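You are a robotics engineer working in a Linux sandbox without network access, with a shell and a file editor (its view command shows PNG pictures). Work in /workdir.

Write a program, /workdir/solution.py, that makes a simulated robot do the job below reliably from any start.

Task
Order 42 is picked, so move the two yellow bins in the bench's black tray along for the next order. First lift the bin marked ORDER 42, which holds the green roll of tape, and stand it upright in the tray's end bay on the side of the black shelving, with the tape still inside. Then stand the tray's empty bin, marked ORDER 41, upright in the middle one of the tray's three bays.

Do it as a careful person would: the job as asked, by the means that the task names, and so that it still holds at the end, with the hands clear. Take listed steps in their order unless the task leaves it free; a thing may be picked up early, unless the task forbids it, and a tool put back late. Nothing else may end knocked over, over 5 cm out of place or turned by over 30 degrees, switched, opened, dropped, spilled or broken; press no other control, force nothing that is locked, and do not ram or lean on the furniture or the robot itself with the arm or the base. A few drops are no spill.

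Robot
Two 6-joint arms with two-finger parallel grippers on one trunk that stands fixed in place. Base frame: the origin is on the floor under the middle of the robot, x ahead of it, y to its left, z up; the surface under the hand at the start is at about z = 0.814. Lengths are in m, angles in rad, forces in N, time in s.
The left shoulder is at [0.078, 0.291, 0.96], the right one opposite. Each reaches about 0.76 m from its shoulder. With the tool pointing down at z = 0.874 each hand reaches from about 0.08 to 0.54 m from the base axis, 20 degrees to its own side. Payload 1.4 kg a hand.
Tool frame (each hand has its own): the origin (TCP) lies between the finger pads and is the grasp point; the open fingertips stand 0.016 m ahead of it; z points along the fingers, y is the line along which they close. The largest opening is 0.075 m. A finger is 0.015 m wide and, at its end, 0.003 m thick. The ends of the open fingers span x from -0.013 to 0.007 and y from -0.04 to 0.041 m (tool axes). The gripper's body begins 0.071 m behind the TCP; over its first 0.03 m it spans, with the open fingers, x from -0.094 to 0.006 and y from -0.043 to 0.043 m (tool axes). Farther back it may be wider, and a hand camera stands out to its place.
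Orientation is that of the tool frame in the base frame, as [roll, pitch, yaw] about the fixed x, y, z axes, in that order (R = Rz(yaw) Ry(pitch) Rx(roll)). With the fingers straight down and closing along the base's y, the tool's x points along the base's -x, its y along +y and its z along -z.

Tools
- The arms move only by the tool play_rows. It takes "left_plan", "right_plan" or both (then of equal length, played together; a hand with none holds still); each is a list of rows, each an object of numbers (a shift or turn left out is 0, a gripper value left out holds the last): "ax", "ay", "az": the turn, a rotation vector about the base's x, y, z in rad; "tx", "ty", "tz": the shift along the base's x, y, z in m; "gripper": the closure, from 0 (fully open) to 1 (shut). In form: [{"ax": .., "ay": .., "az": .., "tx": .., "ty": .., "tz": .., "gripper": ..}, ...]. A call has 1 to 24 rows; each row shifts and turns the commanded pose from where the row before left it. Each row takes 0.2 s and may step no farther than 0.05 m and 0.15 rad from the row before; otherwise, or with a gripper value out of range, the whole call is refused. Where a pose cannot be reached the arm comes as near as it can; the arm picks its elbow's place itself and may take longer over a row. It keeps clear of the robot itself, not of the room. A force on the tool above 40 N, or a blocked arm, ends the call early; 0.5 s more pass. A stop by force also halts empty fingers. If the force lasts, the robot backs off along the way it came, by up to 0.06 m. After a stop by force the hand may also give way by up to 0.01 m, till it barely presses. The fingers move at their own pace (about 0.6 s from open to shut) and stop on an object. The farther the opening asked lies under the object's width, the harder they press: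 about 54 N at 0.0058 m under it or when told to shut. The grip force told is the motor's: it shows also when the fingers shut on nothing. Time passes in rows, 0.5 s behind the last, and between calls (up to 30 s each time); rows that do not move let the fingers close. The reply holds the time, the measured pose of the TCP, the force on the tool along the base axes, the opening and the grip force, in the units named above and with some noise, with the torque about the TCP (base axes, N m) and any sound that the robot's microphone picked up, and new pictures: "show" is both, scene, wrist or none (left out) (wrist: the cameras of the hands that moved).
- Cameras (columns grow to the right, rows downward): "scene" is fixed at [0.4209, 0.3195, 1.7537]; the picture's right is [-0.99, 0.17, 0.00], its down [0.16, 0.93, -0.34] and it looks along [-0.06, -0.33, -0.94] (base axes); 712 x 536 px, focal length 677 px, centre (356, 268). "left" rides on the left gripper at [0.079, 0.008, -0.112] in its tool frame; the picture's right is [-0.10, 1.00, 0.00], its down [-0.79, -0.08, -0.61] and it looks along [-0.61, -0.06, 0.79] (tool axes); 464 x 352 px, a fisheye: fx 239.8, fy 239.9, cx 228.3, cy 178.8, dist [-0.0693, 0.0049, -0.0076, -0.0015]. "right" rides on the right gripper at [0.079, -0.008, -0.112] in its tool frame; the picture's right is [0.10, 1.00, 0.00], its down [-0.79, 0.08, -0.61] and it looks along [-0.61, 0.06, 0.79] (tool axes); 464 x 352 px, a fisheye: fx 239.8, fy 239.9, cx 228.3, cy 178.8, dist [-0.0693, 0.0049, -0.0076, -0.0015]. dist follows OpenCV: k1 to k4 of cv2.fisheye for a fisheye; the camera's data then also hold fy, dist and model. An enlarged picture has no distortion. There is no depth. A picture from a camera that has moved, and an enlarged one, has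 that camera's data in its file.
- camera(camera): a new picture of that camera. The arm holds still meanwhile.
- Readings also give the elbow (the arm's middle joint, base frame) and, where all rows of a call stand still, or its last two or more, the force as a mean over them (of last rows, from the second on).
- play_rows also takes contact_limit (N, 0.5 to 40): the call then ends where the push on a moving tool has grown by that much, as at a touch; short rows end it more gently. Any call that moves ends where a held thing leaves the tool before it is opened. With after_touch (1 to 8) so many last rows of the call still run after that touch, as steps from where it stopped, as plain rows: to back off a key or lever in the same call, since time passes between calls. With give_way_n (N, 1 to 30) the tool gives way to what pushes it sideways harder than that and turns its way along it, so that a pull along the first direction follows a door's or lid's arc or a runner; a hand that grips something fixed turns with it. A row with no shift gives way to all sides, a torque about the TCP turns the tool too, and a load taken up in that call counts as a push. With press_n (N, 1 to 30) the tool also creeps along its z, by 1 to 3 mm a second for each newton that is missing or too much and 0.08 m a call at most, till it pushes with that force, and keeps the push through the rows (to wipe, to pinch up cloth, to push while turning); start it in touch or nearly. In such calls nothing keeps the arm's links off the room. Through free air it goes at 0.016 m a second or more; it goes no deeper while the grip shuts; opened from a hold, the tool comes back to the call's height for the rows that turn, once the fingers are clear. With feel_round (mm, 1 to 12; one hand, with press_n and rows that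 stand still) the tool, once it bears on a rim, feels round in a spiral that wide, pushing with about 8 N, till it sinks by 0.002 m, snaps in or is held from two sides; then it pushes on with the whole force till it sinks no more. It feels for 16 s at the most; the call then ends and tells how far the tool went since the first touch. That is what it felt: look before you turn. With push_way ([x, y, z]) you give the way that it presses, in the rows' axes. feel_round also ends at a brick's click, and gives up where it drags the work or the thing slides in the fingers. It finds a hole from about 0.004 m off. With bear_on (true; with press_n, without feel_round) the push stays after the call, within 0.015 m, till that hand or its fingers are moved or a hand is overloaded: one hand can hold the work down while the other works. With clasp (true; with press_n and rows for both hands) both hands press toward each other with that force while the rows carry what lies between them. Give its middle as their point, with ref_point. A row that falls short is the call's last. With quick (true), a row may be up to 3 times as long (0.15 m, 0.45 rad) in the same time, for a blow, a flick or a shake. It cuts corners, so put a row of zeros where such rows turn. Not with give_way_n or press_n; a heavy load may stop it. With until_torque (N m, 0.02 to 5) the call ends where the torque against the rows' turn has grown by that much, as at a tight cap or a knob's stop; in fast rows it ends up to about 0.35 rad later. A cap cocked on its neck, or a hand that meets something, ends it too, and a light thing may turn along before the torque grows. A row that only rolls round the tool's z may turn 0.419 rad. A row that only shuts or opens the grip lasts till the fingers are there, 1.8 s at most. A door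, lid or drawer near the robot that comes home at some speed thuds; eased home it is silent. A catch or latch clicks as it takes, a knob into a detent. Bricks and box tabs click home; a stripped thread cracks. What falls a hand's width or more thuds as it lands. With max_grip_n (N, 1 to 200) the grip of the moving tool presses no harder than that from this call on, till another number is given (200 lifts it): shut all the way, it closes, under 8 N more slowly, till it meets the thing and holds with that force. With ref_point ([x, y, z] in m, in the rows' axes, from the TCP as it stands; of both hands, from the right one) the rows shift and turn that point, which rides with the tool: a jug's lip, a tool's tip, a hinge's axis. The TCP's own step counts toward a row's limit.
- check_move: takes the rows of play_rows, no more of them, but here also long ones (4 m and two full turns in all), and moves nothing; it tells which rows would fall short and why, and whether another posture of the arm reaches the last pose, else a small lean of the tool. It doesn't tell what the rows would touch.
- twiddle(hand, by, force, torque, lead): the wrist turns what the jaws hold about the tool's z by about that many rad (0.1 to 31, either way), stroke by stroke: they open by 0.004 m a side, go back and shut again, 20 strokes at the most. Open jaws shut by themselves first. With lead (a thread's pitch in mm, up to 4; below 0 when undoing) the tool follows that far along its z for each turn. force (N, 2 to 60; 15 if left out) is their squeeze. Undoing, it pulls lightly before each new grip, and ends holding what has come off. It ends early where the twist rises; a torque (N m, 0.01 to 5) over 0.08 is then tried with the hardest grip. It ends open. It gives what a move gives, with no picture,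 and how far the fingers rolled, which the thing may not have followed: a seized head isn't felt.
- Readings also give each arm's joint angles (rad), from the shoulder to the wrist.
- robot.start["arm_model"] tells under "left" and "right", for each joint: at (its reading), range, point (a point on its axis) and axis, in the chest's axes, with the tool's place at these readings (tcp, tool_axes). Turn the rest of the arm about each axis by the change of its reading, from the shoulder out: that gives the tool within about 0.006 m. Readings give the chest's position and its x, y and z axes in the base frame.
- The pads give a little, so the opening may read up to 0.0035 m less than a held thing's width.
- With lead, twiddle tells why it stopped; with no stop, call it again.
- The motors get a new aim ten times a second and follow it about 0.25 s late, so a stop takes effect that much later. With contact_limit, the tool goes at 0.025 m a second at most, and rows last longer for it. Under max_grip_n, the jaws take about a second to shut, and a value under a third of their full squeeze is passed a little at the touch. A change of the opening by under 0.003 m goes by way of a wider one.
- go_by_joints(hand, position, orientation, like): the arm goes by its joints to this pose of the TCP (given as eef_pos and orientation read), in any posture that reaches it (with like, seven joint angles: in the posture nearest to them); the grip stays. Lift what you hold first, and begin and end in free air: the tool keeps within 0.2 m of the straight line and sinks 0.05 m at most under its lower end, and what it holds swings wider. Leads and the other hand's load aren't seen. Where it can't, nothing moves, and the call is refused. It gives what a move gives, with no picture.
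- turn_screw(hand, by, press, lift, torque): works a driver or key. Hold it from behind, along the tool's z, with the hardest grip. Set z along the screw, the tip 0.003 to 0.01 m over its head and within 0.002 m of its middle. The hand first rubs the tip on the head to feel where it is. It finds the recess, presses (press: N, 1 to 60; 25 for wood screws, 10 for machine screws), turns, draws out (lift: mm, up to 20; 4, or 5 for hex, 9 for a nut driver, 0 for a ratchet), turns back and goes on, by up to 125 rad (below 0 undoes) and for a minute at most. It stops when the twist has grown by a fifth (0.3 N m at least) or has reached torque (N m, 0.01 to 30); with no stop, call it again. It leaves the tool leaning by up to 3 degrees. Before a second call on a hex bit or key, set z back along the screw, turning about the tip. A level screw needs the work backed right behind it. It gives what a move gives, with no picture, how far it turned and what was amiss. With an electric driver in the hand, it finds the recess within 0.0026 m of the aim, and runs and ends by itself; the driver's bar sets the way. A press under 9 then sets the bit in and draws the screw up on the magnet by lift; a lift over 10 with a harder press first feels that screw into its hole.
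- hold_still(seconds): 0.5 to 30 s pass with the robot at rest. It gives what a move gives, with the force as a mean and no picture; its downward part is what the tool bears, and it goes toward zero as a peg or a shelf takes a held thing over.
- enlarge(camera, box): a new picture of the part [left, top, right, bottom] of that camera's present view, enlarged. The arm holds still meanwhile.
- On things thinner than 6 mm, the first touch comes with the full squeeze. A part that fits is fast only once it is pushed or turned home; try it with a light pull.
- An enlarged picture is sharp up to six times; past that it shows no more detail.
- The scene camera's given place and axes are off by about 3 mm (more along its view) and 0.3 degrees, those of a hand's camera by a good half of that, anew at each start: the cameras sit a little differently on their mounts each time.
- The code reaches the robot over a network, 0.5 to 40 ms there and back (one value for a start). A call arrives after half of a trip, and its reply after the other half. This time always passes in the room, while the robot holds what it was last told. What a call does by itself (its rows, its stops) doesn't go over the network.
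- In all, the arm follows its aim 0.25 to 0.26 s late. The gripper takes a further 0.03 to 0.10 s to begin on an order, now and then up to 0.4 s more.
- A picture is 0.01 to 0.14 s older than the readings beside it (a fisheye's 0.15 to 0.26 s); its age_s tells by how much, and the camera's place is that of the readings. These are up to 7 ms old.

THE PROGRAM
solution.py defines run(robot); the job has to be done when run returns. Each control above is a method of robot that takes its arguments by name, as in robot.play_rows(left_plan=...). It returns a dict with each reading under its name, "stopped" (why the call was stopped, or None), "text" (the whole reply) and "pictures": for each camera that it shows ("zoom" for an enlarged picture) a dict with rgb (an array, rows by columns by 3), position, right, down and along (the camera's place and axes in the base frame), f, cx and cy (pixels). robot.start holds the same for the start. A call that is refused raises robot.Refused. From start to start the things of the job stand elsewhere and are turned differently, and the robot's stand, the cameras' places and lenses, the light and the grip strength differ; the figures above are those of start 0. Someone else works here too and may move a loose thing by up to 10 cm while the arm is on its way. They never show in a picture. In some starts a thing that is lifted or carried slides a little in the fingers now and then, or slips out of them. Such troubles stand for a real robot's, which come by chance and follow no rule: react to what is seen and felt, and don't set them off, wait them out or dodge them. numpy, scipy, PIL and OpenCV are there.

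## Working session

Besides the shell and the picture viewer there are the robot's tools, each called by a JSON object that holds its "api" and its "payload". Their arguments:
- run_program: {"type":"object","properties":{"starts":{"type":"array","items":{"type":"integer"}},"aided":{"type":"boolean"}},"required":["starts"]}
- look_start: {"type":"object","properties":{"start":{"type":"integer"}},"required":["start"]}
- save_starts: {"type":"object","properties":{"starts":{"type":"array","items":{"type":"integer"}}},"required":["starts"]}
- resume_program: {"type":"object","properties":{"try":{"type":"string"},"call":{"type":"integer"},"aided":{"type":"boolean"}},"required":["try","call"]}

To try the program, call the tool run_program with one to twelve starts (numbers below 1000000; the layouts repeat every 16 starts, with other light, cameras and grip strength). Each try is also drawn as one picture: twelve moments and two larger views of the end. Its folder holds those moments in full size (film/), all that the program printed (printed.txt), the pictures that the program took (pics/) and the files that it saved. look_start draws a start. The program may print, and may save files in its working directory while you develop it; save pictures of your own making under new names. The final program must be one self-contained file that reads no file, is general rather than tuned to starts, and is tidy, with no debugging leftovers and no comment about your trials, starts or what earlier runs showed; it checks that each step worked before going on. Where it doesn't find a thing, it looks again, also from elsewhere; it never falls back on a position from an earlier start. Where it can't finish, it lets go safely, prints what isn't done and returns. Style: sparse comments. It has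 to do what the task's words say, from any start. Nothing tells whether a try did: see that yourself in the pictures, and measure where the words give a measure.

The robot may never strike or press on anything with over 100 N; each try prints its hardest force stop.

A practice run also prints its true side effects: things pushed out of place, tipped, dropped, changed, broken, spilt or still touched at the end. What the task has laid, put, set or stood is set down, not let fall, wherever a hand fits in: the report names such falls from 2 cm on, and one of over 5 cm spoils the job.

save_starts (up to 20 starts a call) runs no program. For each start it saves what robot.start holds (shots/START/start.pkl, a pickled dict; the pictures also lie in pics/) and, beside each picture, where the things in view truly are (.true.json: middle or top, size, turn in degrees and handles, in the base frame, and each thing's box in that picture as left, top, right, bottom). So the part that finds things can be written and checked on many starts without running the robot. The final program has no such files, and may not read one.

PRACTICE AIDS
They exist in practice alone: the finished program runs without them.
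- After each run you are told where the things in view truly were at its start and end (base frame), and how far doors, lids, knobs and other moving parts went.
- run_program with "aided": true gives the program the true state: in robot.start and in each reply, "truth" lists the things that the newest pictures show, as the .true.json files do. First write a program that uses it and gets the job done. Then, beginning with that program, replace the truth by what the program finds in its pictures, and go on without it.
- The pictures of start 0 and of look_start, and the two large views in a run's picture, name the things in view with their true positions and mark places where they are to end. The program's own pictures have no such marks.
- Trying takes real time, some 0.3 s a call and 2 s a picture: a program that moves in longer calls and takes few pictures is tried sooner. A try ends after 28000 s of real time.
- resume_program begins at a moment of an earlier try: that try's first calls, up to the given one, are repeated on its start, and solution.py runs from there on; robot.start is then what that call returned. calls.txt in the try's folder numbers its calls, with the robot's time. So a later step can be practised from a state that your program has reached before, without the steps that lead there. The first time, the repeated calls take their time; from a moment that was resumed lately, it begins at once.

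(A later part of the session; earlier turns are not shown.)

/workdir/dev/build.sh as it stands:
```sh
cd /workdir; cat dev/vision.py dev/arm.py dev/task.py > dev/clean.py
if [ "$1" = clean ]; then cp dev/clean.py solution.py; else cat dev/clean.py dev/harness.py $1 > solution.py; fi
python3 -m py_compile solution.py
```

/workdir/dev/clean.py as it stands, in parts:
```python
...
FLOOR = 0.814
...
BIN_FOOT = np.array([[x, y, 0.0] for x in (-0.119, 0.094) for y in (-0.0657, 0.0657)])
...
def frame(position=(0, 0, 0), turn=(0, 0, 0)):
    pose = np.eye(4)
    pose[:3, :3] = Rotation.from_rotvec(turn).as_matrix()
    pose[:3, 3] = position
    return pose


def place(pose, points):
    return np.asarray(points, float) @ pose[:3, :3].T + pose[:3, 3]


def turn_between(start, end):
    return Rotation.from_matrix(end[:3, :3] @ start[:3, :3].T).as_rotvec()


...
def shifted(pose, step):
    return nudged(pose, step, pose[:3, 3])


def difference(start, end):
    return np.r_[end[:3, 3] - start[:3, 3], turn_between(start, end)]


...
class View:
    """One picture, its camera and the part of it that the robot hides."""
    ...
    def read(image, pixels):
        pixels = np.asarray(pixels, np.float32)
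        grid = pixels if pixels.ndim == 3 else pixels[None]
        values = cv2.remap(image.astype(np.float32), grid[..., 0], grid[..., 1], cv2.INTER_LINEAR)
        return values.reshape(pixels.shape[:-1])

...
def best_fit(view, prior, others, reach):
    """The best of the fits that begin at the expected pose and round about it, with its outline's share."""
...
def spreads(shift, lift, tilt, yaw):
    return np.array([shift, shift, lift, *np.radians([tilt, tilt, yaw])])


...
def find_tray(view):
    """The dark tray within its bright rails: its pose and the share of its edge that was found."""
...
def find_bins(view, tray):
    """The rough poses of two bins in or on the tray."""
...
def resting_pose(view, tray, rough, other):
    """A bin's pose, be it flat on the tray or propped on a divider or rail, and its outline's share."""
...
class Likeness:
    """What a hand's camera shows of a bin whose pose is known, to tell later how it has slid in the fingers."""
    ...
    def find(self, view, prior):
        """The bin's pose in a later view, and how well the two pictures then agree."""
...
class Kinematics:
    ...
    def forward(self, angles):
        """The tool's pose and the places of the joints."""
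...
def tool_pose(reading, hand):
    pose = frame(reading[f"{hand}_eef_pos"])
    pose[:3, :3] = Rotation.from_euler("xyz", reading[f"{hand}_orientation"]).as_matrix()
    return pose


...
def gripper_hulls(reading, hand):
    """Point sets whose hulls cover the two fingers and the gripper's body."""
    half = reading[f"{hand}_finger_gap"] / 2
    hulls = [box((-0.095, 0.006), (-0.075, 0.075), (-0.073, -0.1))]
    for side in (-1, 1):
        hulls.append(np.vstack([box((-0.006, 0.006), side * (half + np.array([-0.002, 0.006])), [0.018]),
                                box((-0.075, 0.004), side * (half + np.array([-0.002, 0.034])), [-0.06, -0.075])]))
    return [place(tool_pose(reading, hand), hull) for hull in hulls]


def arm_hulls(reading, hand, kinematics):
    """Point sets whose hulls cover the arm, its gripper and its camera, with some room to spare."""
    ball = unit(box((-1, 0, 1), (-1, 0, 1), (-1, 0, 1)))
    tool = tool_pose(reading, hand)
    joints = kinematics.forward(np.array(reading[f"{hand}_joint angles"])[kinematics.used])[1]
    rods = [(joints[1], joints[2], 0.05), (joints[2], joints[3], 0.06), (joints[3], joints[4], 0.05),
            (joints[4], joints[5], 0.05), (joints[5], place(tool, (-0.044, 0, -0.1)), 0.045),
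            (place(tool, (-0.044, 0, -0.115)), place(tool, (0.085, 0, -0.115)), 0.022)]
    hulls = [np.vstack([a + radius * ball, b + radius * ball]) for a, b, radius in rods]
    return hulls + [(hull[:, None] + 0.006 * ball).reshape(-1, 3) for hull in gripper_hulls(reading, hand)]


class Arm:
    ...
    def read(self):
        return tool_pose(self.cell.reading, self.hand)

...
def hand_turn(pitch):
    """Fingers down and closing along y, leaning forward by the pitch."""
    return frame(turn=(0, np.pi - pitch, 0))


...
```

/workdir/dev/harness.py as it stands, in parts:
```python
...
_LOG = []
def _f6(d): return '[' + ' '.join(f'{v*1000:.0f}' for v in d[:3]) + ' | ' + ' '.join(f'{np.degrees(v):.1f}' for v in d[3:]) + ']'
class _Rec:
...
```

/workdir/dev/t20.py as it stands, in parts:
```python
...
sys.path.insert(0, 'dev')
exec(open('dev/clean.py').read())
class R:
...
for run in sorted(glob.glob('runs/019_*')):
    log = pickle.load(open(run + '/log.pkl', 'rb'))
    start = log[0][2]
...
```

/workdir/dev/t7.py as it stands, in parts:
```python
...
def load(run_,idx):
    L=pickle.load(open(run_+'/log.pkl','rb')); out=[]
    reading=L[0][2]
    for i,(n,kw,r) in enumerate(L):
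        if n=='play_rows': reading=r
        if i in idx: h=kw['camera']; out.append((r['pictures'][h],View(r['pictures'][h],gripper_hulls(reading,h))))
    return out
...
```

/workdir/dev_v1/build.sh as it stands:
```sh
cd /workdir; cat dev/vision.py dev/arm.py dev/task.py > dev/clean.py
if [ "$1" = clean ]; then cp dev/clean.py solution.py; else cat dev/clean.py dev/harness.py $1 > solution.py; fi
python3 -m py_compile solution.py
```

View /workdir/runs/020_start3201/film.png

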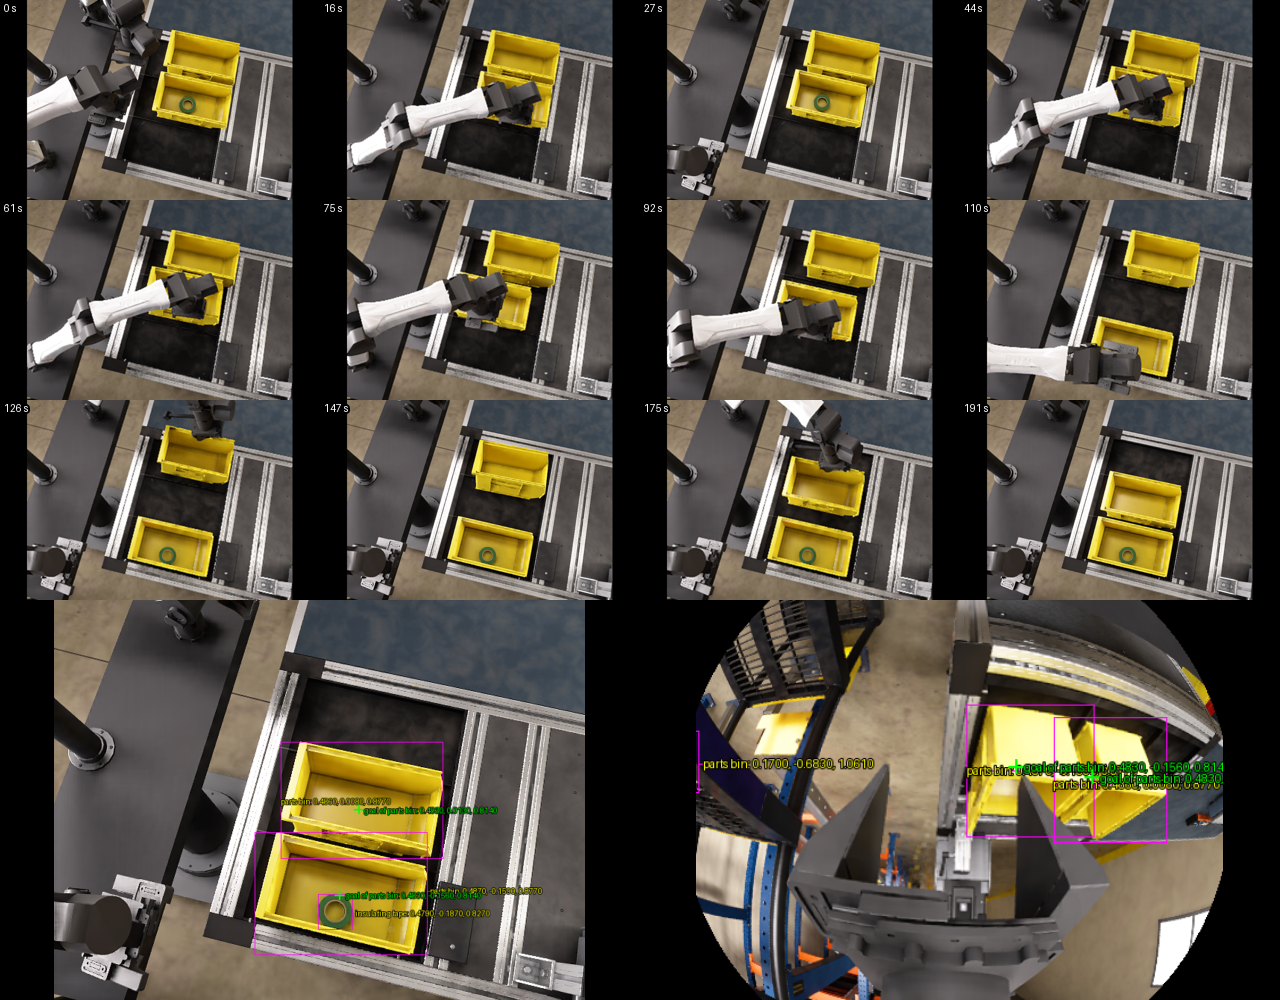

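```bash
cd /workdir && ls runs/020_start3201 runs/020_start3201/pics | head -120; cut -c1-200 runs/020_start3201/calls.txt | head -100
```

```text
runs/020_start3201:
calls.txt
film
film.png
pics
printed.txt
solution.py

runs/020_start3201/pics:
000_left.json
000_left.png
000_right.json
000_right.png
000_scene.json
000_scene.png
003_scene.json
003_scene.png
004_zoom.json
004_zoom.png
005_zoom.json
005_zoom.png
007_right.json
007_right.png
008_zoom.json
008_zoom.png
012_right.json
012_right.png
013_zoom.json
013_zoom.png
016_right.json
016_right.png
026_scene.json
026_scene.png
027_zoom.json
027_zoom.png
028_zoom.json
028_zoom.png
030_right.json
030_right.png
031_zoom.json
031_zoom.png
035_right.json
035_right.png
036_zoom.json
036_zoom.png
039_right.json
039_right.png
045_right.json
045_right.png
046_zoom.json
046_zoom.png
052_right.json
052_right.png
053_zoom.json
053_zoom.png
055_right.json
055_right.png
056_zoom.json
056_zoom.png
058_right.json
058_right.png
059_zoom.json
059_zoom.png
070_scene.json
070_scene.png
071_zoom.json
071_zoom.png
072_zoom.json
072_zoom.png
074_right.json
074_right.png
075_zoom.json
075_zoom.png
079_right.json
079_right.png
080_zoom.json
080_zoom.png
085_right.json
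085_right.png
091_right.json
091_right.png
092_zoom.json
092_zoom.png
094_right.json
094_right.png
095_zoom.json
095_zoom.png
098_right.json
098_right.png
099_zoom.json
099_zoom.png
101_right.json
101_right.png
102_zoom.json
102_zoom.png
104_right.json
104_right.png
105_zoom.json
105_zoom.png
108_right.json
108_right.png
109_zoom.json
109_zoom.png
119_scene.json
119_scene.png
120_zoom.json
120_zoom.png
121_zoom.json
121_zoom.png
123_left.json
123_left.png
124_zoom.json
124_zoom.png
128_left.json
128_left.png
129_zoom.json
129_zoom.png
132_left.json
132_left.png
138_left.json
1 2.4 s play_rows
2 4.7 s play_rows
3 4.7 s camera
4 5.1 s enlarge
5 5.3 s enlarge
6 9.2 s play_rows
7 9.2 s camera
8 10.1 s enlarge
9 12.1 s play_rows
10 14.6 s play_rows
11 14.6 s camera
12 14.7 s enlarge
13 16.1 s play_rows
14 16.1 s camera
15 17.9 s play_rows
16 19.2 s play_rows
17 20.0 s play_rows
18 21.5 s play_rows
19 22.8 s play_rows
20 24.0 s play_rows
21 27.3 s play_rows
22 27.3 s camera
23 27.9 s enlarge
24 28.1 s enlarge
25 32.2 s play_rows
26 32.3 s camera
27 33.1 s enlarge
28 35.2 s play_rows
29 38.1 s play_rows
30 38.1 s camera
31 38.2 s enlarge
32 39.8 s play_rows
33 39.8 s camera
34 41.4 s play_rows
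35 42.7 s play_rows
36 44.1 s play_rows
37 45.4 s play_rows
38 45.4 s camera
39 45.7 s enlarge
40 47.6 s play_rows
41 48.9 s play_rows
42 50.3 s play_rows
43 51.7 s play_rows
44 51.7 s camera
45 52.0 s enlarge
46 53.4 s play_rows
47 53.4 s camera
48 53.6 s enlarge
49 55.1 s play_rows
50 55.1 s camera
51 55.4 s enlarge
52 57.5 s play_rows
53 59.2 s play_rows
54 61.1 s play_rows
55 62.2 s play_rows
56 63.6 s play_rows
57 64.7 s play_rows
58 68.0 s play_rows
59 68.1 s camera
60 69.5 s enlarge
61 69.7 s enlarge
62 72.8 s play_rows
63 72.8 s camera
64 72.9 s enlarge
65 75.0 s play_rows
66 77.9 s play_rows
67 78.0 s camera
68 78.7 s enlarge
69 80.1 s play_rows
70 81.4 s play_rows
71 82.8 s play_rows
72 82.8 s camera
73 84.4 s play_rows
74 85.7 s play_rows
75 87.0 s play_rows
76 88.4 s play_rows
77 88.4 s camera
78 88.7 s enlarge
79 90.1 s play_rows
80 90.1 s camera
81 90.4 s enlarge
82 92.2 s play_rows
83 92.2 s camera
84 92.5 s enlarge
85 94.3 s play_rows
86 94.4 s camera
87 94.7 s enlarge
88 97.1 s play_rows
89 97.1 s camera
90 97.4 s enlarge
91 99.9 s play_rows
92 100.0 s camera
93 100.2 s enlarge
94 102.5 s play_rows
95 104.0 s play_rows
96 105.3 s play_rows
97 106.5 s play_rows
98 108.6 s play_rows
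99 109.7 s play_rows
100 112.3 s play_rows
```

```bash
cd /workdir && cat dev/mont.py; cd runs/020_start3201/pics; python3 - <<'EOF'
from PIL import Image, ImageDraw
names = ['016_right','027_zoom','039_right','045_right','046_zoom','052_right','053_zoom','055_right','056_zoom','058_right','059_zoom','071_zoom','085_right','091_right','092_zoom','108_right']
W,H=400,300
im=Image.new('RGB',(4*W,4*H))
for i,n in enumerate(names):
    p=Image.open(n+'.png').convert('RGB'); p.thumbnail((W,H)); im.paste(p,((i%4)*W,(i//4)*H)); ImageDraw.Draw(im).text(((i%4)*W+3,(i//4)*H+3),n,fill=(255,0,255))
im.save('/tmp/m3201.png')
EOF
```

```text
import sys,cv2,numpy as np
out=sys.argv[1]; cols=int(sys.argv[2]); H=int(sys.argv[3]); fs=sys.argv[4:]
gam=1
ims=[]
for f in fs:
    g=1
    if '@' in f: f,g=f.split('@'); g=float(g)
    im=cv2.imread(f); im=(255*(im/255.)**g).astype(np.uint8)
    im=cv2.resize(im,(int(im.shape[1]*H/im.shape[0]),H),interpolation=cv2.INTER_AREA if H<im.shape[0] else cv2.INTER_CUBIC)
    cv2.putText(im,f.split('/')[-1][:-4],(4,14),0,0.5,(255,0,255),1); ims.append(im)
rows=[np.hstack(ims[i:i+cols]) for i in range(0,len(ims),cols)]
W=max(r.shape[1] for r in rows)
cv2.imwrite(out,np.vstack([np.pad(r,((0,0),(0,W-r.shape[1]),(0,0))) for r in rows]))
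```

View /tmp/m3201.png

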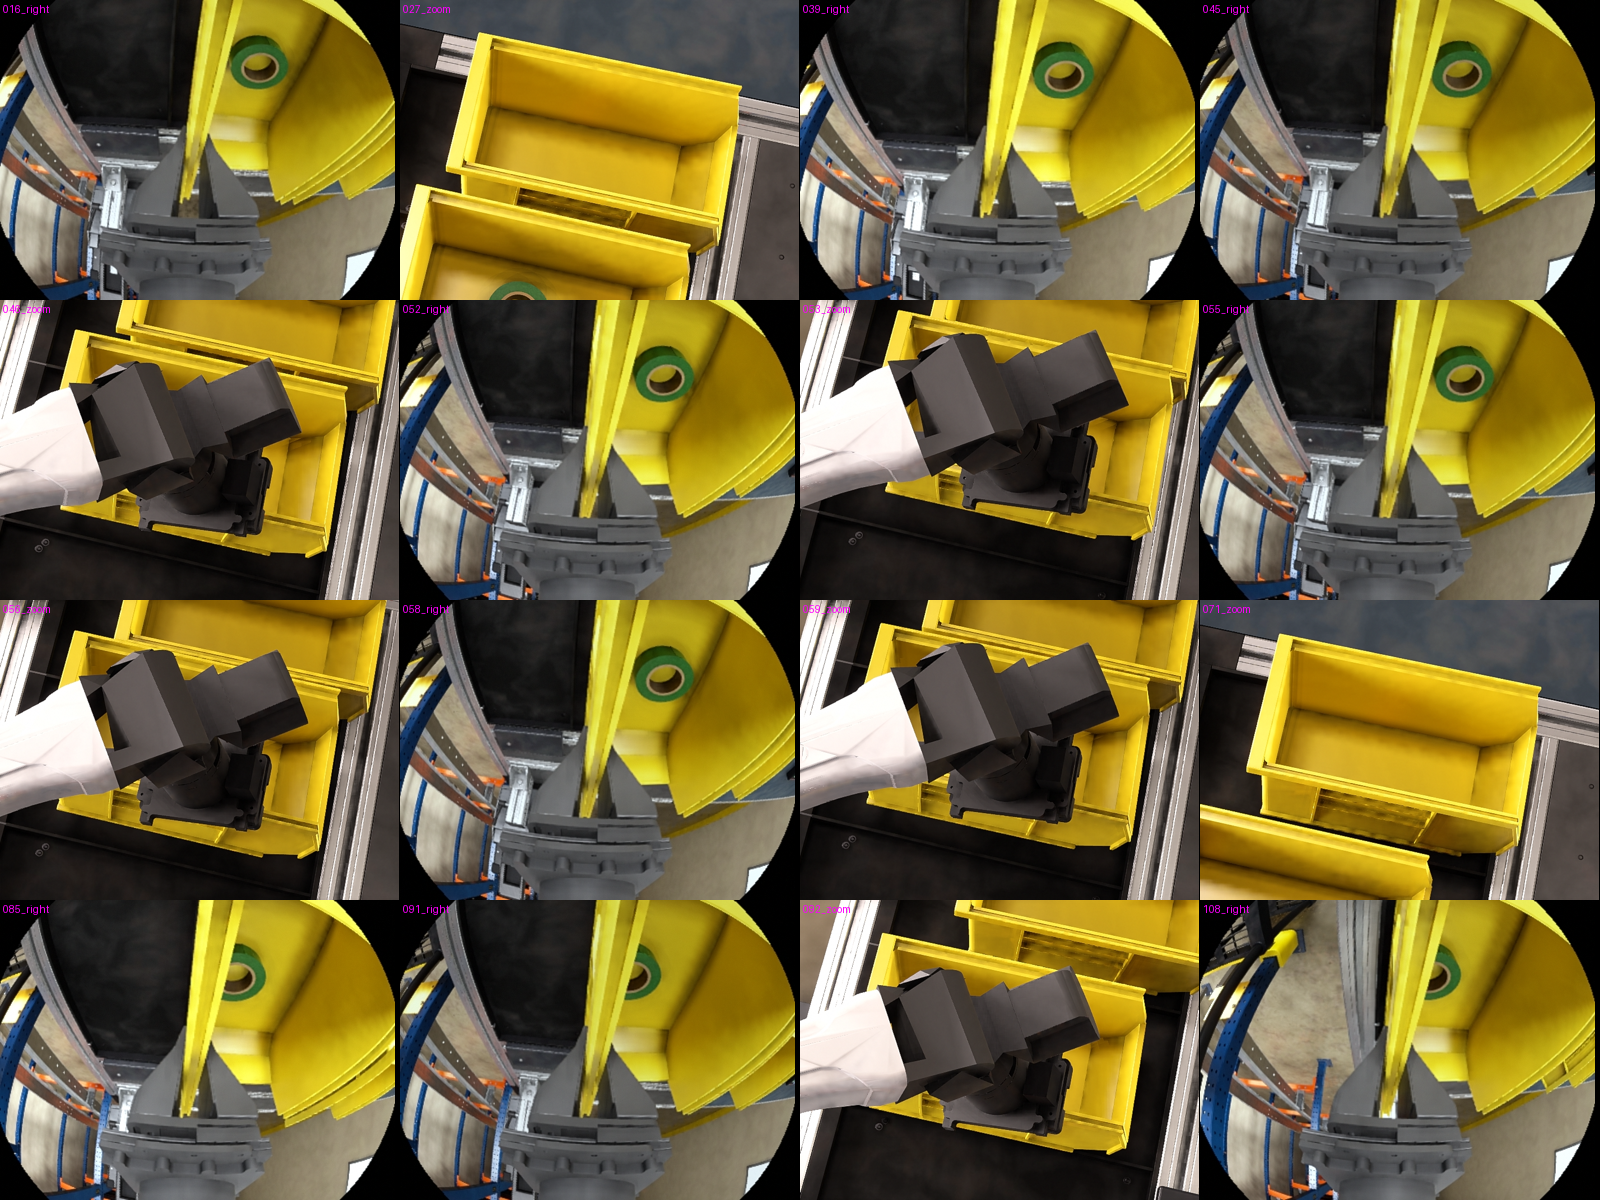

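```bash
cd /workdir && sh dev/build.sh
```

```text
(no output)
```

{"api": "run_program", "payload": {"starts": [3201,3208,3210], "aided": true}}

```text
start 3201: the program ran to its end; ended at 114 s after 105 calls; force stops 0; side effects: none; picture: runs/021_start3201/film.png
truly, at the start (base frame, m): parts bin middle [0.524, 0.016, 0.877], turned -89.0 degrees; right tray bay top [0.483, -0.156, 0.814], turned -90.0 degrees; parts bin middle [0.525, 0.183, 0.877], turned -90.0 degrees; middle tray bay top [0.483, 0.013, 0.814], turned -90.0 degrees; insulating tape middle [0.511, 0.016, 0.827], turned -90.0 degrees
truly, at the end (base frame, m): parts bin middle [0.485, -0.165, 0.877], turned -89.0 degrees; right tray bay top [0.483, -0.156, 0.814], turned -90.0 degrees; parts bin middle [0.487, 0.009, 0.877], turned -90.0 degrees; middle tray bay top [0.483, 0.013, 0.814], turned -90.0 degrees; insulating tape middle [0.472, -0.165, 0.827], turned -90.0 degrees; parts bin middle [0.17, -0.683, 1.061], turned -179.0 degrees
truly, parts that move: clamp lever turns from 0 (shut) to 75 (open) degrees: 0 at the start, 0 to 0 on the way, 0 at the end; tablet holder slides from 0 (shut) to 60 (open) mm: -0 at the start, -0 to -0 on the way, -0 at the end
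track! #38 t=40 est [ 486 -157  909] y0.2 t2.2 f28 TRUE d[  4   8 -13] y1 t3 f37 err[2 5 3 | 1.7 -3.3 -0.9] lag[6 5 7 | 1.1 -1.6 -0.0] gap10.1 L0.73 0.72
Looking again: ORDER 42 has slid to the fingertips.
sight! #56 t=62 est [529 183 878] y0.3 t0.0 f0 TRUE d[68  7  1] y0 t0 f0 err[2 1 -1 | -2.9 0.5 0.3] lag[0 1 -7 | 0.6 0.4 -0.3] gap75.1 0.65 0.28
take!  #56 t=62 est [529 183 878] y0.3 t0.0 f0 TRUE d[68  7  1] y0 t0 f0 err[2 1 -1 | -2.9 0.5 0.3] lag[0 1 -7 | 0.6 0.4 -0.3] gap75.1 0.65 0.28
Looking again: ORDER 41 is not where it stood.
Done: ORDER 42 stands in the end bay with its tape, and ORDER 41 in the middle bay.

start 3208: the program ran to its end; ended at 131 s after 123 calls; force stops 0; side effects: none; picture: runs/021_start3208/film.png
truly, at the start (base frame, m): parts bin middle [0.506, 0.016, 0.877], turned -89.0 degrees; right tray bay top [0.533, -0.156, 0.814], turned -90.0 degrees; parts bin middle [0.508, 0.183, 0.877], turned -90.0 degrees; middle tray bay top [0.533, 0.012, 0.814], turned -90.0 degrees; insulating tape middle [0.492, 0.016, 0.827], turned -90.0 degrees
truly, at the end (base frame, m): parts bin middle [0.538, -0.158, 0.877], turned -90.0 degrees; right tray bay top [0.533, -0.156, 0.814], turned -90.0 degrees; parts bin middle [0.538, 0.011, 0.877], turned -90.0 degrees; middle tray bay top [0.533, 0.012, 0.814], turned -90.0 degrees; insulating tape middle [0.523, -0.151, 0.827], turned -91.0 degrees; parts bin middle [0.22, -0.683, 1.061], turned -179.0 degrees
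truly, parts that move: clamp lever turns from 0 (shut) to 75 (open) degrees: 0 at the start, 0 to 0 on the way, 0 at the end; tablet holder slides from 0 (shut) to 60 (open) mm: -0 at the start, -0 to -0 on the way, -0 at the end
track! #20 t=21 est [523  15 891] y0.3 t2.1 f9 TRUE d[ 0 -1  2] y0 t2 f6 err[4 3 -1 | -1.7 -0.6 3.5] lag[6 5 19 | 2.5 -2.7 -0.5] gap11.6 L0.82 0.98
Looking again: ORDER 42 has slid to the fingertips.
sight! #73 t=76 est [508 184 878] y0.6 t0.0 f0 TRUE d[-27   8   1] y0 t0 f0 err[0 0 0 | 0.0 0.0 0.0] lag[-1 -1 -1 | -0.4 0.3 0.2] gap75.2 0.99
take!  #73 t=76 est [508 184 878] y0.6 t0.0 f0 TRUE d[-27   8   1] y0 t0 f0 err[0 0 0 | 0.0 0.0 0.0] lag[-1 -1 -1 | -0.4 0.3 0.2] gap75.2 0.99
Looking again: ORDER 41 is not where the hand expected it.
Done: ORDER 42 stands in the end bay with its tape, and ORDER 41 in the middle bay.

start 3210: the program ran to its end; ended at 88 s after 93 calls; force stops 0; side effects: none; picture: runs/021_start3210/film.png
truly, at the start (base frame, m): parts bin middle [0.465, 0.066, 0.877], turned -89.0 degrees; right tray bay top [0.433, -0.106, 0.814], turned -90.0 degrees; parts bin middle [0.467, 0.233, 0.877], turned -90.0 degrees; middle tray bay top [0.433, 0.062, 0.814], turned -90.0 degrees; insulating tape middle [0.451, 0.066, 0.827], turned -90.0 degrees
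truly, at the end (base frame, m): parts bin middle [0.437, -0.106, 0.877], turned -90.0 degrees; right tray bay top [0.433, -0.106, 0.814], turned -90.0 degrees; parts bin middle [0.436, 0.064, 0.877], turned -90.0 degrees; middle tray bay top [0.433, 0.062, 0.814], turned -90.0 degrees; insulating tape middle [0.424, -0.106, 0.827], turned -91.0 degrees; parts bin middle [0.12, -0.633, 1.061], turned -179.0 degrees
truly, parts that move: clamp lever turns from 0 (shut) to 75 (open) degrees: 0 at the start, 0 to 0 on the way, 0 at the end; tablet holder slides from 0 (shut) to 60 (open) mm: -0 at the start, -0 to -0 on the way, -0 at the end
Done: ORDER 42 stands in the end bay with its tape, and ORDER 41 in the middle bay.
```

```bash
cd /workdir && cat > solution.py <<'EOF'
def run(robot):
    s = robot.start
    print({k: v for k, v in s.items() if k.startswith(('time', 'right_', 'stopped'))})
    r = robot.camera(camera="scene")
    for t in r.get("truth") or []:
        if 'bin' in t['name'] or 'tape' in t['name']:
            print({k: t.get(k) for k in ('name', 'centre', 'yaw', 'tilt', 'foot_top_z')})
EOF
cat runs/020_start3201/pics/045_right.json
```

```text
{"position": [0.3752, -0.0568, 1.0257], "right": [-0.1113, 0.9915, -0.0676], "down": [0.5295, 0.1167, 0.8403], "along": [0.841, 0.0578, -0.5379], "f": 239.8, "cx": 228.3, "cy": 178.8, "fy": 239.9, "dist": [-0.0693, 0.0049, -0.0076, -0.0015], "model": "fisheye", "age_s": 0.2}
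```

{"api": "resume_program", "payload": {"try": "020_start3201", "call": 49, "aided": true}}

```text
start 3201: the program ran to its end; ended at 56 s after 1 calls; force stops 0; side effects: yellow bin is still touched; picture: runs/022_start3201/film.png
truly, at the start (base frame, m): parts bin middle [0.524, 0.016, 0.877], turned -89.0 degrees; right tray bay top [0.483, -0.156, 0.814], turned -90.0 degrees; parts bin middle [0.525, 0.183, 0.877], turned -90.0 degrees; middle tray bay top [0.483, 0.013, 0.814], turned -90.0 degrees; insulating tape middle [0.511, 0.016, 0.827], turned -90.0 degrees
truly, at the end (base frame, m): parts bin middle [0.486, 0.015, 0.897], turned -90.0 degrees; right tray bay top [0.483, -0.156, 0.814], turned -90.0 degrees; parts bin middle [0.525, 0.183, 0.877], turned -90.0 degrees; middle tray bay top [0.483, 0.013, 0.814], turned -90.0 degrees; insulating tape middle [0.478, 0.0, 0.848], turned -87.0 degrees
truly, parts that move: clamp lever turns from 0 (shut) to 75 (open) degrees: 0 at the start, 0 to 0 on the way, 0 at the end; tablet holder slides from 0 (shut) to 60 (open) mm: -0 at the start, -0 to -0 on the way, -0 at the end
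{'stopped': None, 'time': 55.9, 'right_eef_pos': [0.4845, -0.0493, 0.9426], 'right_orientation': [-3.061, 0.272, -3.107], 'right_force': [-3.6, -3.6, -3.5], 'right_wrist_torque': [-0.19, -0.06, -0.05], 'right_finger_gap': 0.0099, 'right_grasp_force': 59.2, 'right_joint angles': [0.559, 1.061, 0.0, 0.351, 1.531, 1.775, 0.515], 'right_elbow': [0.2733, -0.1683, 1.0891]}
{'name': 'parts bin', 'centre': [0.486, 0.015, 0.897], 'yaw': -90.0, 'tilt': 6, 'foot_top_z': [0.825, 0.969]}
{'name': 'parts bin', 'centre': [0.525, 0.183, 0.877], 'yaw': -90.0, 'tilt': 0, 'foot_top_z': [0.814, 0.941]}
{'name': 'insulating tape', 'centre': [0.478, 0.0, 0.848], 'yaw': -87.0, 'tilt': 6, 'foot_top_z': [0.835, 0.861]}
```

```bash
cd /workdir && cat > dev/t21.py <<'EOF'
import sys, pickle, glob, json, numpy as np
from PIL import Image
exec(open('dev/clean.py').read())
np.set_printoptions(suppress=True, linewidth=200)
def f6(d): return '[' + ' '.join(f'{v*1000:.0f}' for v in d[:3]) + ' | ' + ' '.join(f'{np.degrees(v):.1f}' for v in d[3:]) + ']'
run, ref, hand = sys.argv[1:4]
start = pickle.load(open(ref + '/log.pkl', 'rb'))[0][2]
def pic(n):
    f = glob.glob(f'{run}/pics/{int(n):03d}_*.json')[0]
    p = json.load(open(f)); p['rgb'] = np.array(Image.open(f[:-4] + 'png').convert('RGB')); return p
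def cam(p):
    c = frame(p['position']); c[:3, :3] = Rotation.from_matrix(np.array([p['right'], p['down'], p['along']]).T).as_matrix(); return c
mount = np.linalg.inv(tool_pose(start, hand)) @ cam(start['pictures'][hand])
kin = Kinematics(start, hand)
def reading(n, gap):
    tool = cam(pic(n)) @ np.linalg.inv(mount)
    def miss(a):
        t = kin.forward(a)[0]; return np.r_[t[:3, 3] - tool[:3, 3], 0.2 * turn_between(tool, t)]
    a = least_squares(miss, kin.home).x
    j = np.zeros(7); j[kin.used] = a
    return {f'{hand}_eef_pos': tool[:3, 3], f'{hand}_orientation': Rotation.from_matrix(tool[:3, :3]).as_euler('xyz'), f'{hand}_finger_gap': gap, f'{hand}_joint angles': j}, tool
scene, z0, z1, sight, like, *tracks = sys.argv[4:]
v = View(pic(scene)); tray, _ = find_tray(v); rough = find_bins(v, tray)
poses = [resting_pose(View(pic(z)), tray, rough[k], rough[1 - k])[0] for k, z in enumerate((z0, z1))]
poses.sort(key=lambda p: p[1, 3]); 
startp, other = poses if hand == 'right' else poses[::-1]
print('start', f6(difference(tray, startp)), 'other', f6(difference(tray, other)))
r, tool = reading(sight, 0.075)
seen, sh = best_fit(View(pic(sight), gripper_hulls(r, hand)), (startp, tool[:3, 3], spreads(0.008, 0.008, 3, 3)), [other], 20)
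error = difference(tool, startp @ np.linalg.inv(seen) @ tool); e0 = error
print('err', f6(error), sh)
r, tool = reading(like, 0.011)
held = np.linalg.inv(shifted(tool, error)) @ startp
L = Likeness(View(pic(like), gripper_hulls(r, hand)), tool @ held)
def show(tag):
    G = np.linalg.inv(held); b = shifted(tool, error) @ held
    print(tag, 'tool', f6(difference(tray @ hand_turn(0), tool)), 'bin', f6(difference(tray, b)), 'foot', ((place(b, BIN_FOOT)[:, 2] - FLOOR) * 1000).round(), 'grasp', f6(np.r_[G[:3, 3], turn_between(hand_turn(0), G)]), 'err', f6(error))
show(like)
for n in tracks:
    r, tool = reading(n, 0.011)
    spread = np.array([0.003, 0.002, 0.01, *np.radians([2, 5, 1])])
    seen, ag = L.find(View(pic(n), gripper_hulls(r, hand)), (tool @ held, tool[:3, 3], spread))
    if ag < 0.4: print(n, 'lost', ag); continue
    held = np.linalg.inv(tool) @ seen
    h = shifted(tool, e0)
    seen, share = best_fit(View(pic(int(n) + 1), arm_hulls(r, hand, kin)), (h @ held, h[:3, 3], spreads(0.006, 0.003, 1.2, 1.2)), [other], 14)
    if share > 0.7: error = (error + difference(tool, seen @ np.linalg.inv(held))) / 2
    show(f'{n} L{ag:.2f} s{share:.2f}')
EOF
python3 dev/t21.py runs/020_start3201 runs/021_start3201 right 26 27 28 35 39 45 52 55 58
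python3 dev/t21.py runs/020_start3201 runs/021_start3201 right 70 71 72 79 85 91 94 98 101 104 108
```

```text
start [23 7 0 | -0.0 -0.0 -0.2] other [44 173 -0 | 0.0 -0.0 0.2]
err [-1 6 1 | 2.9 -2.8 -0.7] 0.9738562091503268
39 tool [15 -60 100 | -1.3 -20.1 0.8] bin [23 7 0 | -0.0 -0.0 -0.2] foot [0. 0. 0. 0.] grasp [-9 -61 101 | 1.4 -22.9 -0.2] err [-1 6 1 | 2.9 -2.8 -0.7]
45 L0.76 s0.81 tool [3 -61 133 | -1.7 -20.0 1.1] bin [16 8 21 | 1.8 -1.8 0.2] foot [15. 19. 22. 26.] grasp [-10 -60 116 | -1.1 -21.0 0.8] err [-1 5 2 | 2.5 -2.8 -0.0]
52 L0.82 s0.10 tool [-4 -61 123 | -5.6 -14.7 1.5] bin [2 -1 7 | -2.1 2.0 -0.4] foot [13.  8.  6.  1.] grasp [-10 -60 116 | -1.1 -19.5 1.0] err [-1 5 2 | 2.5 -2.8 -0.0]
55 L0.82 s0.57 tool [3 -57 156 | -2.6 -19.6 0.8] bin [20 10 44 | 1.1 -2.9 -0.5] foot [37. 39. 48. 50.] grasp [-11 -60 116 | -1.1 -19.6 1.0] err [-1 5 2 | 2.5 -2.8 -0.0]
58 L0.83 s0.72 tool [-0 -60 133 | -4.4 -16.2 1.6] bin [12 6 18 | -0.8 0.2 0.4] foot [20. 18. 19. 17.] grasp [-11 -60 116 | -1.1 -19.5 1.0] err [2 8 2 | 2.6 -3.1 0.3]
start [-30 -15 -0 | 0.0 -0.0 -0.3] other [44 173 0 | -0.0 0.0 0.3]
err [-0 8 2 | 3.3 -2.8 -0.6] 0.9047619047619048
85 tool [-37 -85 98 | -1.9 -19.0 0.9] bin [-30 -15 -0 | 0.0 -0.0 -0.3] foot [-0. -0.  0.  0.] grasp [-8 -62 100 | 1.3 -21.8 -0.1] err [-0 8 2 | 3.3 -2.8 -0.6]
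91 L0.71 s0.82 tool [-23 -86 126 | -2.5 -18.3 1.4] bin [-13 -17 14 | -0.4 -0.7 -0.6] foot [13. 12. 16. 15.] grasp [-10 -61 114 | 0.6 -20.4 0.6] err [-2 9 3 | 2.8 -2.8 -0.9]
94 L0.76 s0.72 tool [-24 -82 132 | 0.5 -19.3 0.9] bin [-13 -4 24 | 3.4 -1.5 -0.3] foot [17. 24. 22. 30.] grasp [-10 -61 116 | -0.0 -20.6 0.9] err [-2 11 3 | 2.9 -2.8 -0.4]
98 L0.75 s0.70 tool [-19 -123 132 | 1.2 -18.9 -0.1] bin [-8 -44 25 | 3.7 -1.3 -1.1] foot [18. 26. 23. 31.] grasp [-10 -61 115 | 0.5 -20.3 0.8] err [-2 11 3 | 2.9 -2.8 -0.4]
101 L0.74 s0.71 tool [-16 -161 129 | 1.9 -18.6 0.2] bin [-5 -82 22 | 3.9 -0.8 -0.2] foot [15. 24. 19. 27.] grasp [-10 -61 114 | 0.8 -20.6 0.7] err [-1 11 3 | 2.7 -2.8 -0.1]
104 L0.72 s0.85 tool [-12 -198 129 | 2.1 -18.6 0.1] bin [-1 -120 22 | 3.7 -1.2 -0.2] foot [15. 24. 20. 28.] grasp [-10 -61 114 | 0.9 -20.4 0.6] err [-0 10 3 | 2.4 -3.0 -0.0]
108 L0.71 s0.87 tool [-8 -237 129 | 2.6 -18.5 -0.1] bin [4 -161 23 | 3.7 -1.3 -0.4] foot [16. 24. 21. 29.] grasp [-10 -61 114 | 0.9 -20.4 0.6] err [-0 9 3 | 2.0 -3.3 -0.0]
```

```bash
cd /workdir && python3 dev/mont.py /tmp/a.png 2 700 runs/020_start3201/pics/039_right.png runs/020_start3201/pics/045_right.png runs/020_start3201/pics/052_right.png runs/020_start3201/pics/055_right.png; cut -c1-250 runs/021_start3201/trace.txt | head -20; cat dev/t14.py
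```

```text
survey #5 t=5 est [528  16 877] y0.8 t0.0 f-0 TRUE d[4 0 0] y1 t0 f0 in bay frame [43 174 -0 | -0.0 0.0 0.6] True 0.96 0.91 0.93 0.92
survey #5 t=5 est [529 184 878] y0.4 t0.0 f-0 TRUE d[4 1 1] y0 t0 f0 in bay frame [44 173 0 | 0.0 -0.0 0.2] True 0.96 0.91 0.93 0.92
sight  #8 t=10 est [528  16 877] y0.8 t0.0 f-0 TRUE d[4 0 0] y1 t0 f0 err[1 5 2 | 1.9 -2.7 -0.9] lag[1 1 -2 | -0.4 0.3 -0.0] gap75.2  0.80 1.00
sight  #12 t=16 est [528  16 877] y0.8 t0.0 f-0 TRUE d[4 0 0] y1 t0 f0 err[-1 5 1 | 2.4 -2.6 -0.5] lag[0 -1 -7 | -0.1 0.6 0.2] gap75.2  1.00 1.00
take   #16 t=21 est [528  16 877] y0.8 t0.0 f-0 TRUE d[ 3  0 -2] y1 t1 f0 err[-1 5 1 | 2.4 -2.6 -0.5] lag[1 -2 -3 | -0.8 0.2 0.2] gap10.2 grasp[-9 -64 106 | 0.9 -22.4 -0.4] 1.00 1.00
track  #21 t=25 est [507  12 907] y-0.0 t1.7 f27 TRUE d[ 2  1 -3] y0 t4 f27 err[0 5 2 | 1.8 -2.9 -0.7] lag[5 6 19 | 2.7 -2.8 -0.2] gap10.1 grasp[-10 -63 108 | 1.4 -22.4 -0.6] L0.75 0.98
track  #25 t=29 est [502 -26 910] y-0.2 t0.6 f31 TRUE d[ 3  0 -3] y0 t2 f32 err[0 6 4 | 1.3 -3.2 -0.8] lag[7 3 17 | 2.3 -2.8 0.2] gap10.1 grasp[-9 -63 108 | 1.6 -22.3 -0.6] L0.76 0.99
track  #28 t=31 est [497 -70 911] y0.3 t0.7 f32 TRUE d[ 3  1 -3] y1 t2 f34 err[1 7 4 | 0.7 -3.2 -0.8] lag[6 2 15 | 2.4 -2.8 0.2] gap10.1 grasp[-10 -63 107 | 1.6 -22.2 -0.7] L0.76 0.88
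track  #31 t=34 est [ 492 -115  910] y0.3 t0.8 f31 TRUE d[ 4  2 -4] y0 t1 f34 err[2 6 4 | 0.1 -3.2 -0.8] lag[5 2 13 | 2.3 -3.0 0.1] gap10.1 grasp[-9 -63 108 | 1.7 -22.5 -0.7] L0.71 0.89
track  #34 t=36 est [ 487 -156  904] y-0.2 t3.3 f20 TRUE d[  5   6 -11] y0 t1 f36 err[2 6 4 | 0.8 -3.2 -0.8] lag[6 3 12 | 1.8 -3.0 0.2] gap10.1 grasp[-10 -64 117 | 0.3 -20.4 -0.2] L0.68 0.86
track! #38 t=40 est [ 486 -157  909] y0.2 t2.2 f28 TRUE d[  4   8 -13] y1 t3 f37 err[2 5 3 | 1.7 -3.3 -0.9] lag[6 5 7 | 1.1 -1.6 -0.0] gap10.1 L0.73 0.72
set_down#42 t=46 est [ 490 -156  873] y0.5 t2.2 f-9 TRUE d[  3   6 -13] y1 t5 f-2 err[2 5 3 | 1.7 -3.3 -0.9] lag[1 2 -2 | 0.2 0.3 -0.3] gap10.1 F[-4.8, -1.4, -1.8]
Looking again: ORDER 42 has slid to the fingertips.
survey #49 t=53 est [ 489 -164  877] y0.7 t0.0 f-0 TRUE d[4 1 0] y1 t0 f0 in bay frame [3 -7 -0 | -0.0 0.0 0.5] True 0.99 1.00 0.97 0.96
survey #49 t=53 est [529 183 878] y0.3 t0.0 f0 TRUE d[4 0 1] y0 t0 f0 in bay frame [44 173 0 | 0.0 0.0 0.1] True 0.99 1.00 0.97 0.96
sight  #52 t=56 est [529 183 878] y0.3 t0.0 f0 TRUE d[4 0 1] y0 t0 f0 err[2 1 -1 | -2.9 0.5 0.3] lag[0 -0 -1 | -0.2 0.3 -0.2] gap75.1  0.91 0.96
sight! #56 t=62 est [529 183 878] y0.3 t0.0 f0 TRUE d[68  7  1] y0 t0 f0 err[2 1 -1 | -2.9 0.5 0.3] lag[0 1 -7 | 0.6 0.4 -0.3] gap75.1 0.65 0.28
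take!  #56 t=62 est [529 183 878] y0.3 t0.0 f0 TRUE d[68  7  1] y0 t0 f0 err[2 1 -1 | -2.9 0.5 0.3] lag[0 1 -7 | 0.6 0.4 -0.3] gap75.1 0.65 0.28
Looking again: ORDER 41 is not where it stood.
survey #63 t=71 est [ 489 -164  878] y0.7 t0.0 f-0 TRUE d[4 1 1] y1 t0 f0 in bay frame [3 -7 -0 | -0.0 0.0 0.5] True 1.00 1.00 0.99 0.99
# tracker against truth
import sys,pickle,re,glob,time,os
os.environ['OMP_NUM_THREADS']='1'; os.environ['OPENBLAS_NUM_THREADS']='1'
sys.path.insert(0,'dev')
import clean
from clean import *
cv2.setNumThreads(1)
from multiprocessing import Pool
np.set_printoptions(suppress=True,linewidth=200)
def nums(s): return np.array(re.findall(r'-?[\d.]+',s),float)
def seqs(run_):
    L=pickle.load(open(run_+'/log.pkl','rb')); tr=open(run_+'/trace.txt').read().split('\n')
    takes={}
    for l in tr:
        if l.startswith('take '):
            g=nums(l.split('grasp[')[1].split(']')[0]); e=nums(l.split('err[')[1].split(']')[0])
            takes[int(l.split('#')[1].split()[0])]=(np.linalg.inv(frame(g[:3]/1000,np.radians(g[3:]))@hand_turn(0)),np.r_[e[:3]/1000,np.radians(e[3:])])
    out=[]; reading=L[0][2]
    for i,(n,kw,r) in enumerate(L):
        if n=='play_rows': reading=r
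        if n=='camera' and kw['camera']!='scene' and reading[kw['camera']+'_finger_gap']<0.03:
            h=kw['camera']; tr_=[]; zoom=None
            if i+1<len(L) and L[i+1][0]=='enlarge':
                tr_=[t for t in L[i+1][2].get('truth') or [] if t['name']=='parts bin' and t['centre'][2]<1.0]; zoom=L[i+1][2]['pictures']['zoom']
            item=(i,tool_pose(reading,h),View(r['pictures'][h],gripper_hulls(reading,h)),tr_,zoom,reading)
            if i in takes: out.append((h,*takes[i],[item]))
            else: out[-1][3].append(item)
    return out
SPREAD=np.array([0.003,0.002,0.01,*np.radians([2,5,1])])
def one(args):
    run_,cls=args; txt=[]; E=[]
    for h,held,err,items in seqs(run_):
        ref=cls(items[0][2],items[0][1]@held); h0=held; s=f'{run_[5:]:12s} {h[0]}'
        for i,tool,v,tr_,zoom,reading in items[1:]:
            t0=time.process_time()
            seen,a=ref.find(v,(tool@held,tool[:3,3],SPREAD)); dt=time.process_time()-t0
            held=np.linalg.inv(tool)@seen
            d=difference(np.linalg.inv(h0),np.linalg.inv(held))
            s+=f' [{d[0]*1000:2.0f}{d[2]*1000:3.0f}{np.degrees(d[3]):3.0f}{np.degrees(d[4]):3.0f} {a*100:.0f}'
            if tr_:
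                p=shifted(tool,err)@held; c=place(p,(0,0,.0635)); t=min(tr_,key=lambda t:np.linalg.norm(np.array(t['centre'])-c))
                e=[*((c-t['centre'])*1000),np.degrees(tilt_of(p))-t['tilt'],(place(p,BIN_FOOT)[:,2].min()-t['foot_top_z'][0])*1000,a,dt]
                E.append(e); s+=f'|z{e[2]:.0f} t{e[3]:.0f} f{e[4]:.0f}'
            s+=']'
        txt.append(s)
    return '\n'.join(txt),E
def evaluate(cls,runs,show=True):
    with Pool(2) as p: R=p.map(one,[(r,cls) for r in runs],1)
    if show: print('\n'.join(r[0] for r in R))
    E=np.array([e for r in R for e in r[1]])
    print(cls.__name__,len(E),'mean',E.mean(0).round(2),'sd',E.std(0).round(2),'p95',np.percentile(np.abs(E-E.mean(0)),95,0).round(1)[:5],'max',np.abs(E-E.mean(0)).max(0).round(1)[:5],'minA',E[:,5].min().round(2))
RUNS=sorted(glob.glob('runs/010_*')+glob.glob('runs/011_*'))
if __name__=='__main__': evaluate(Likeness,sys.argv[1:] or RUNS)
```

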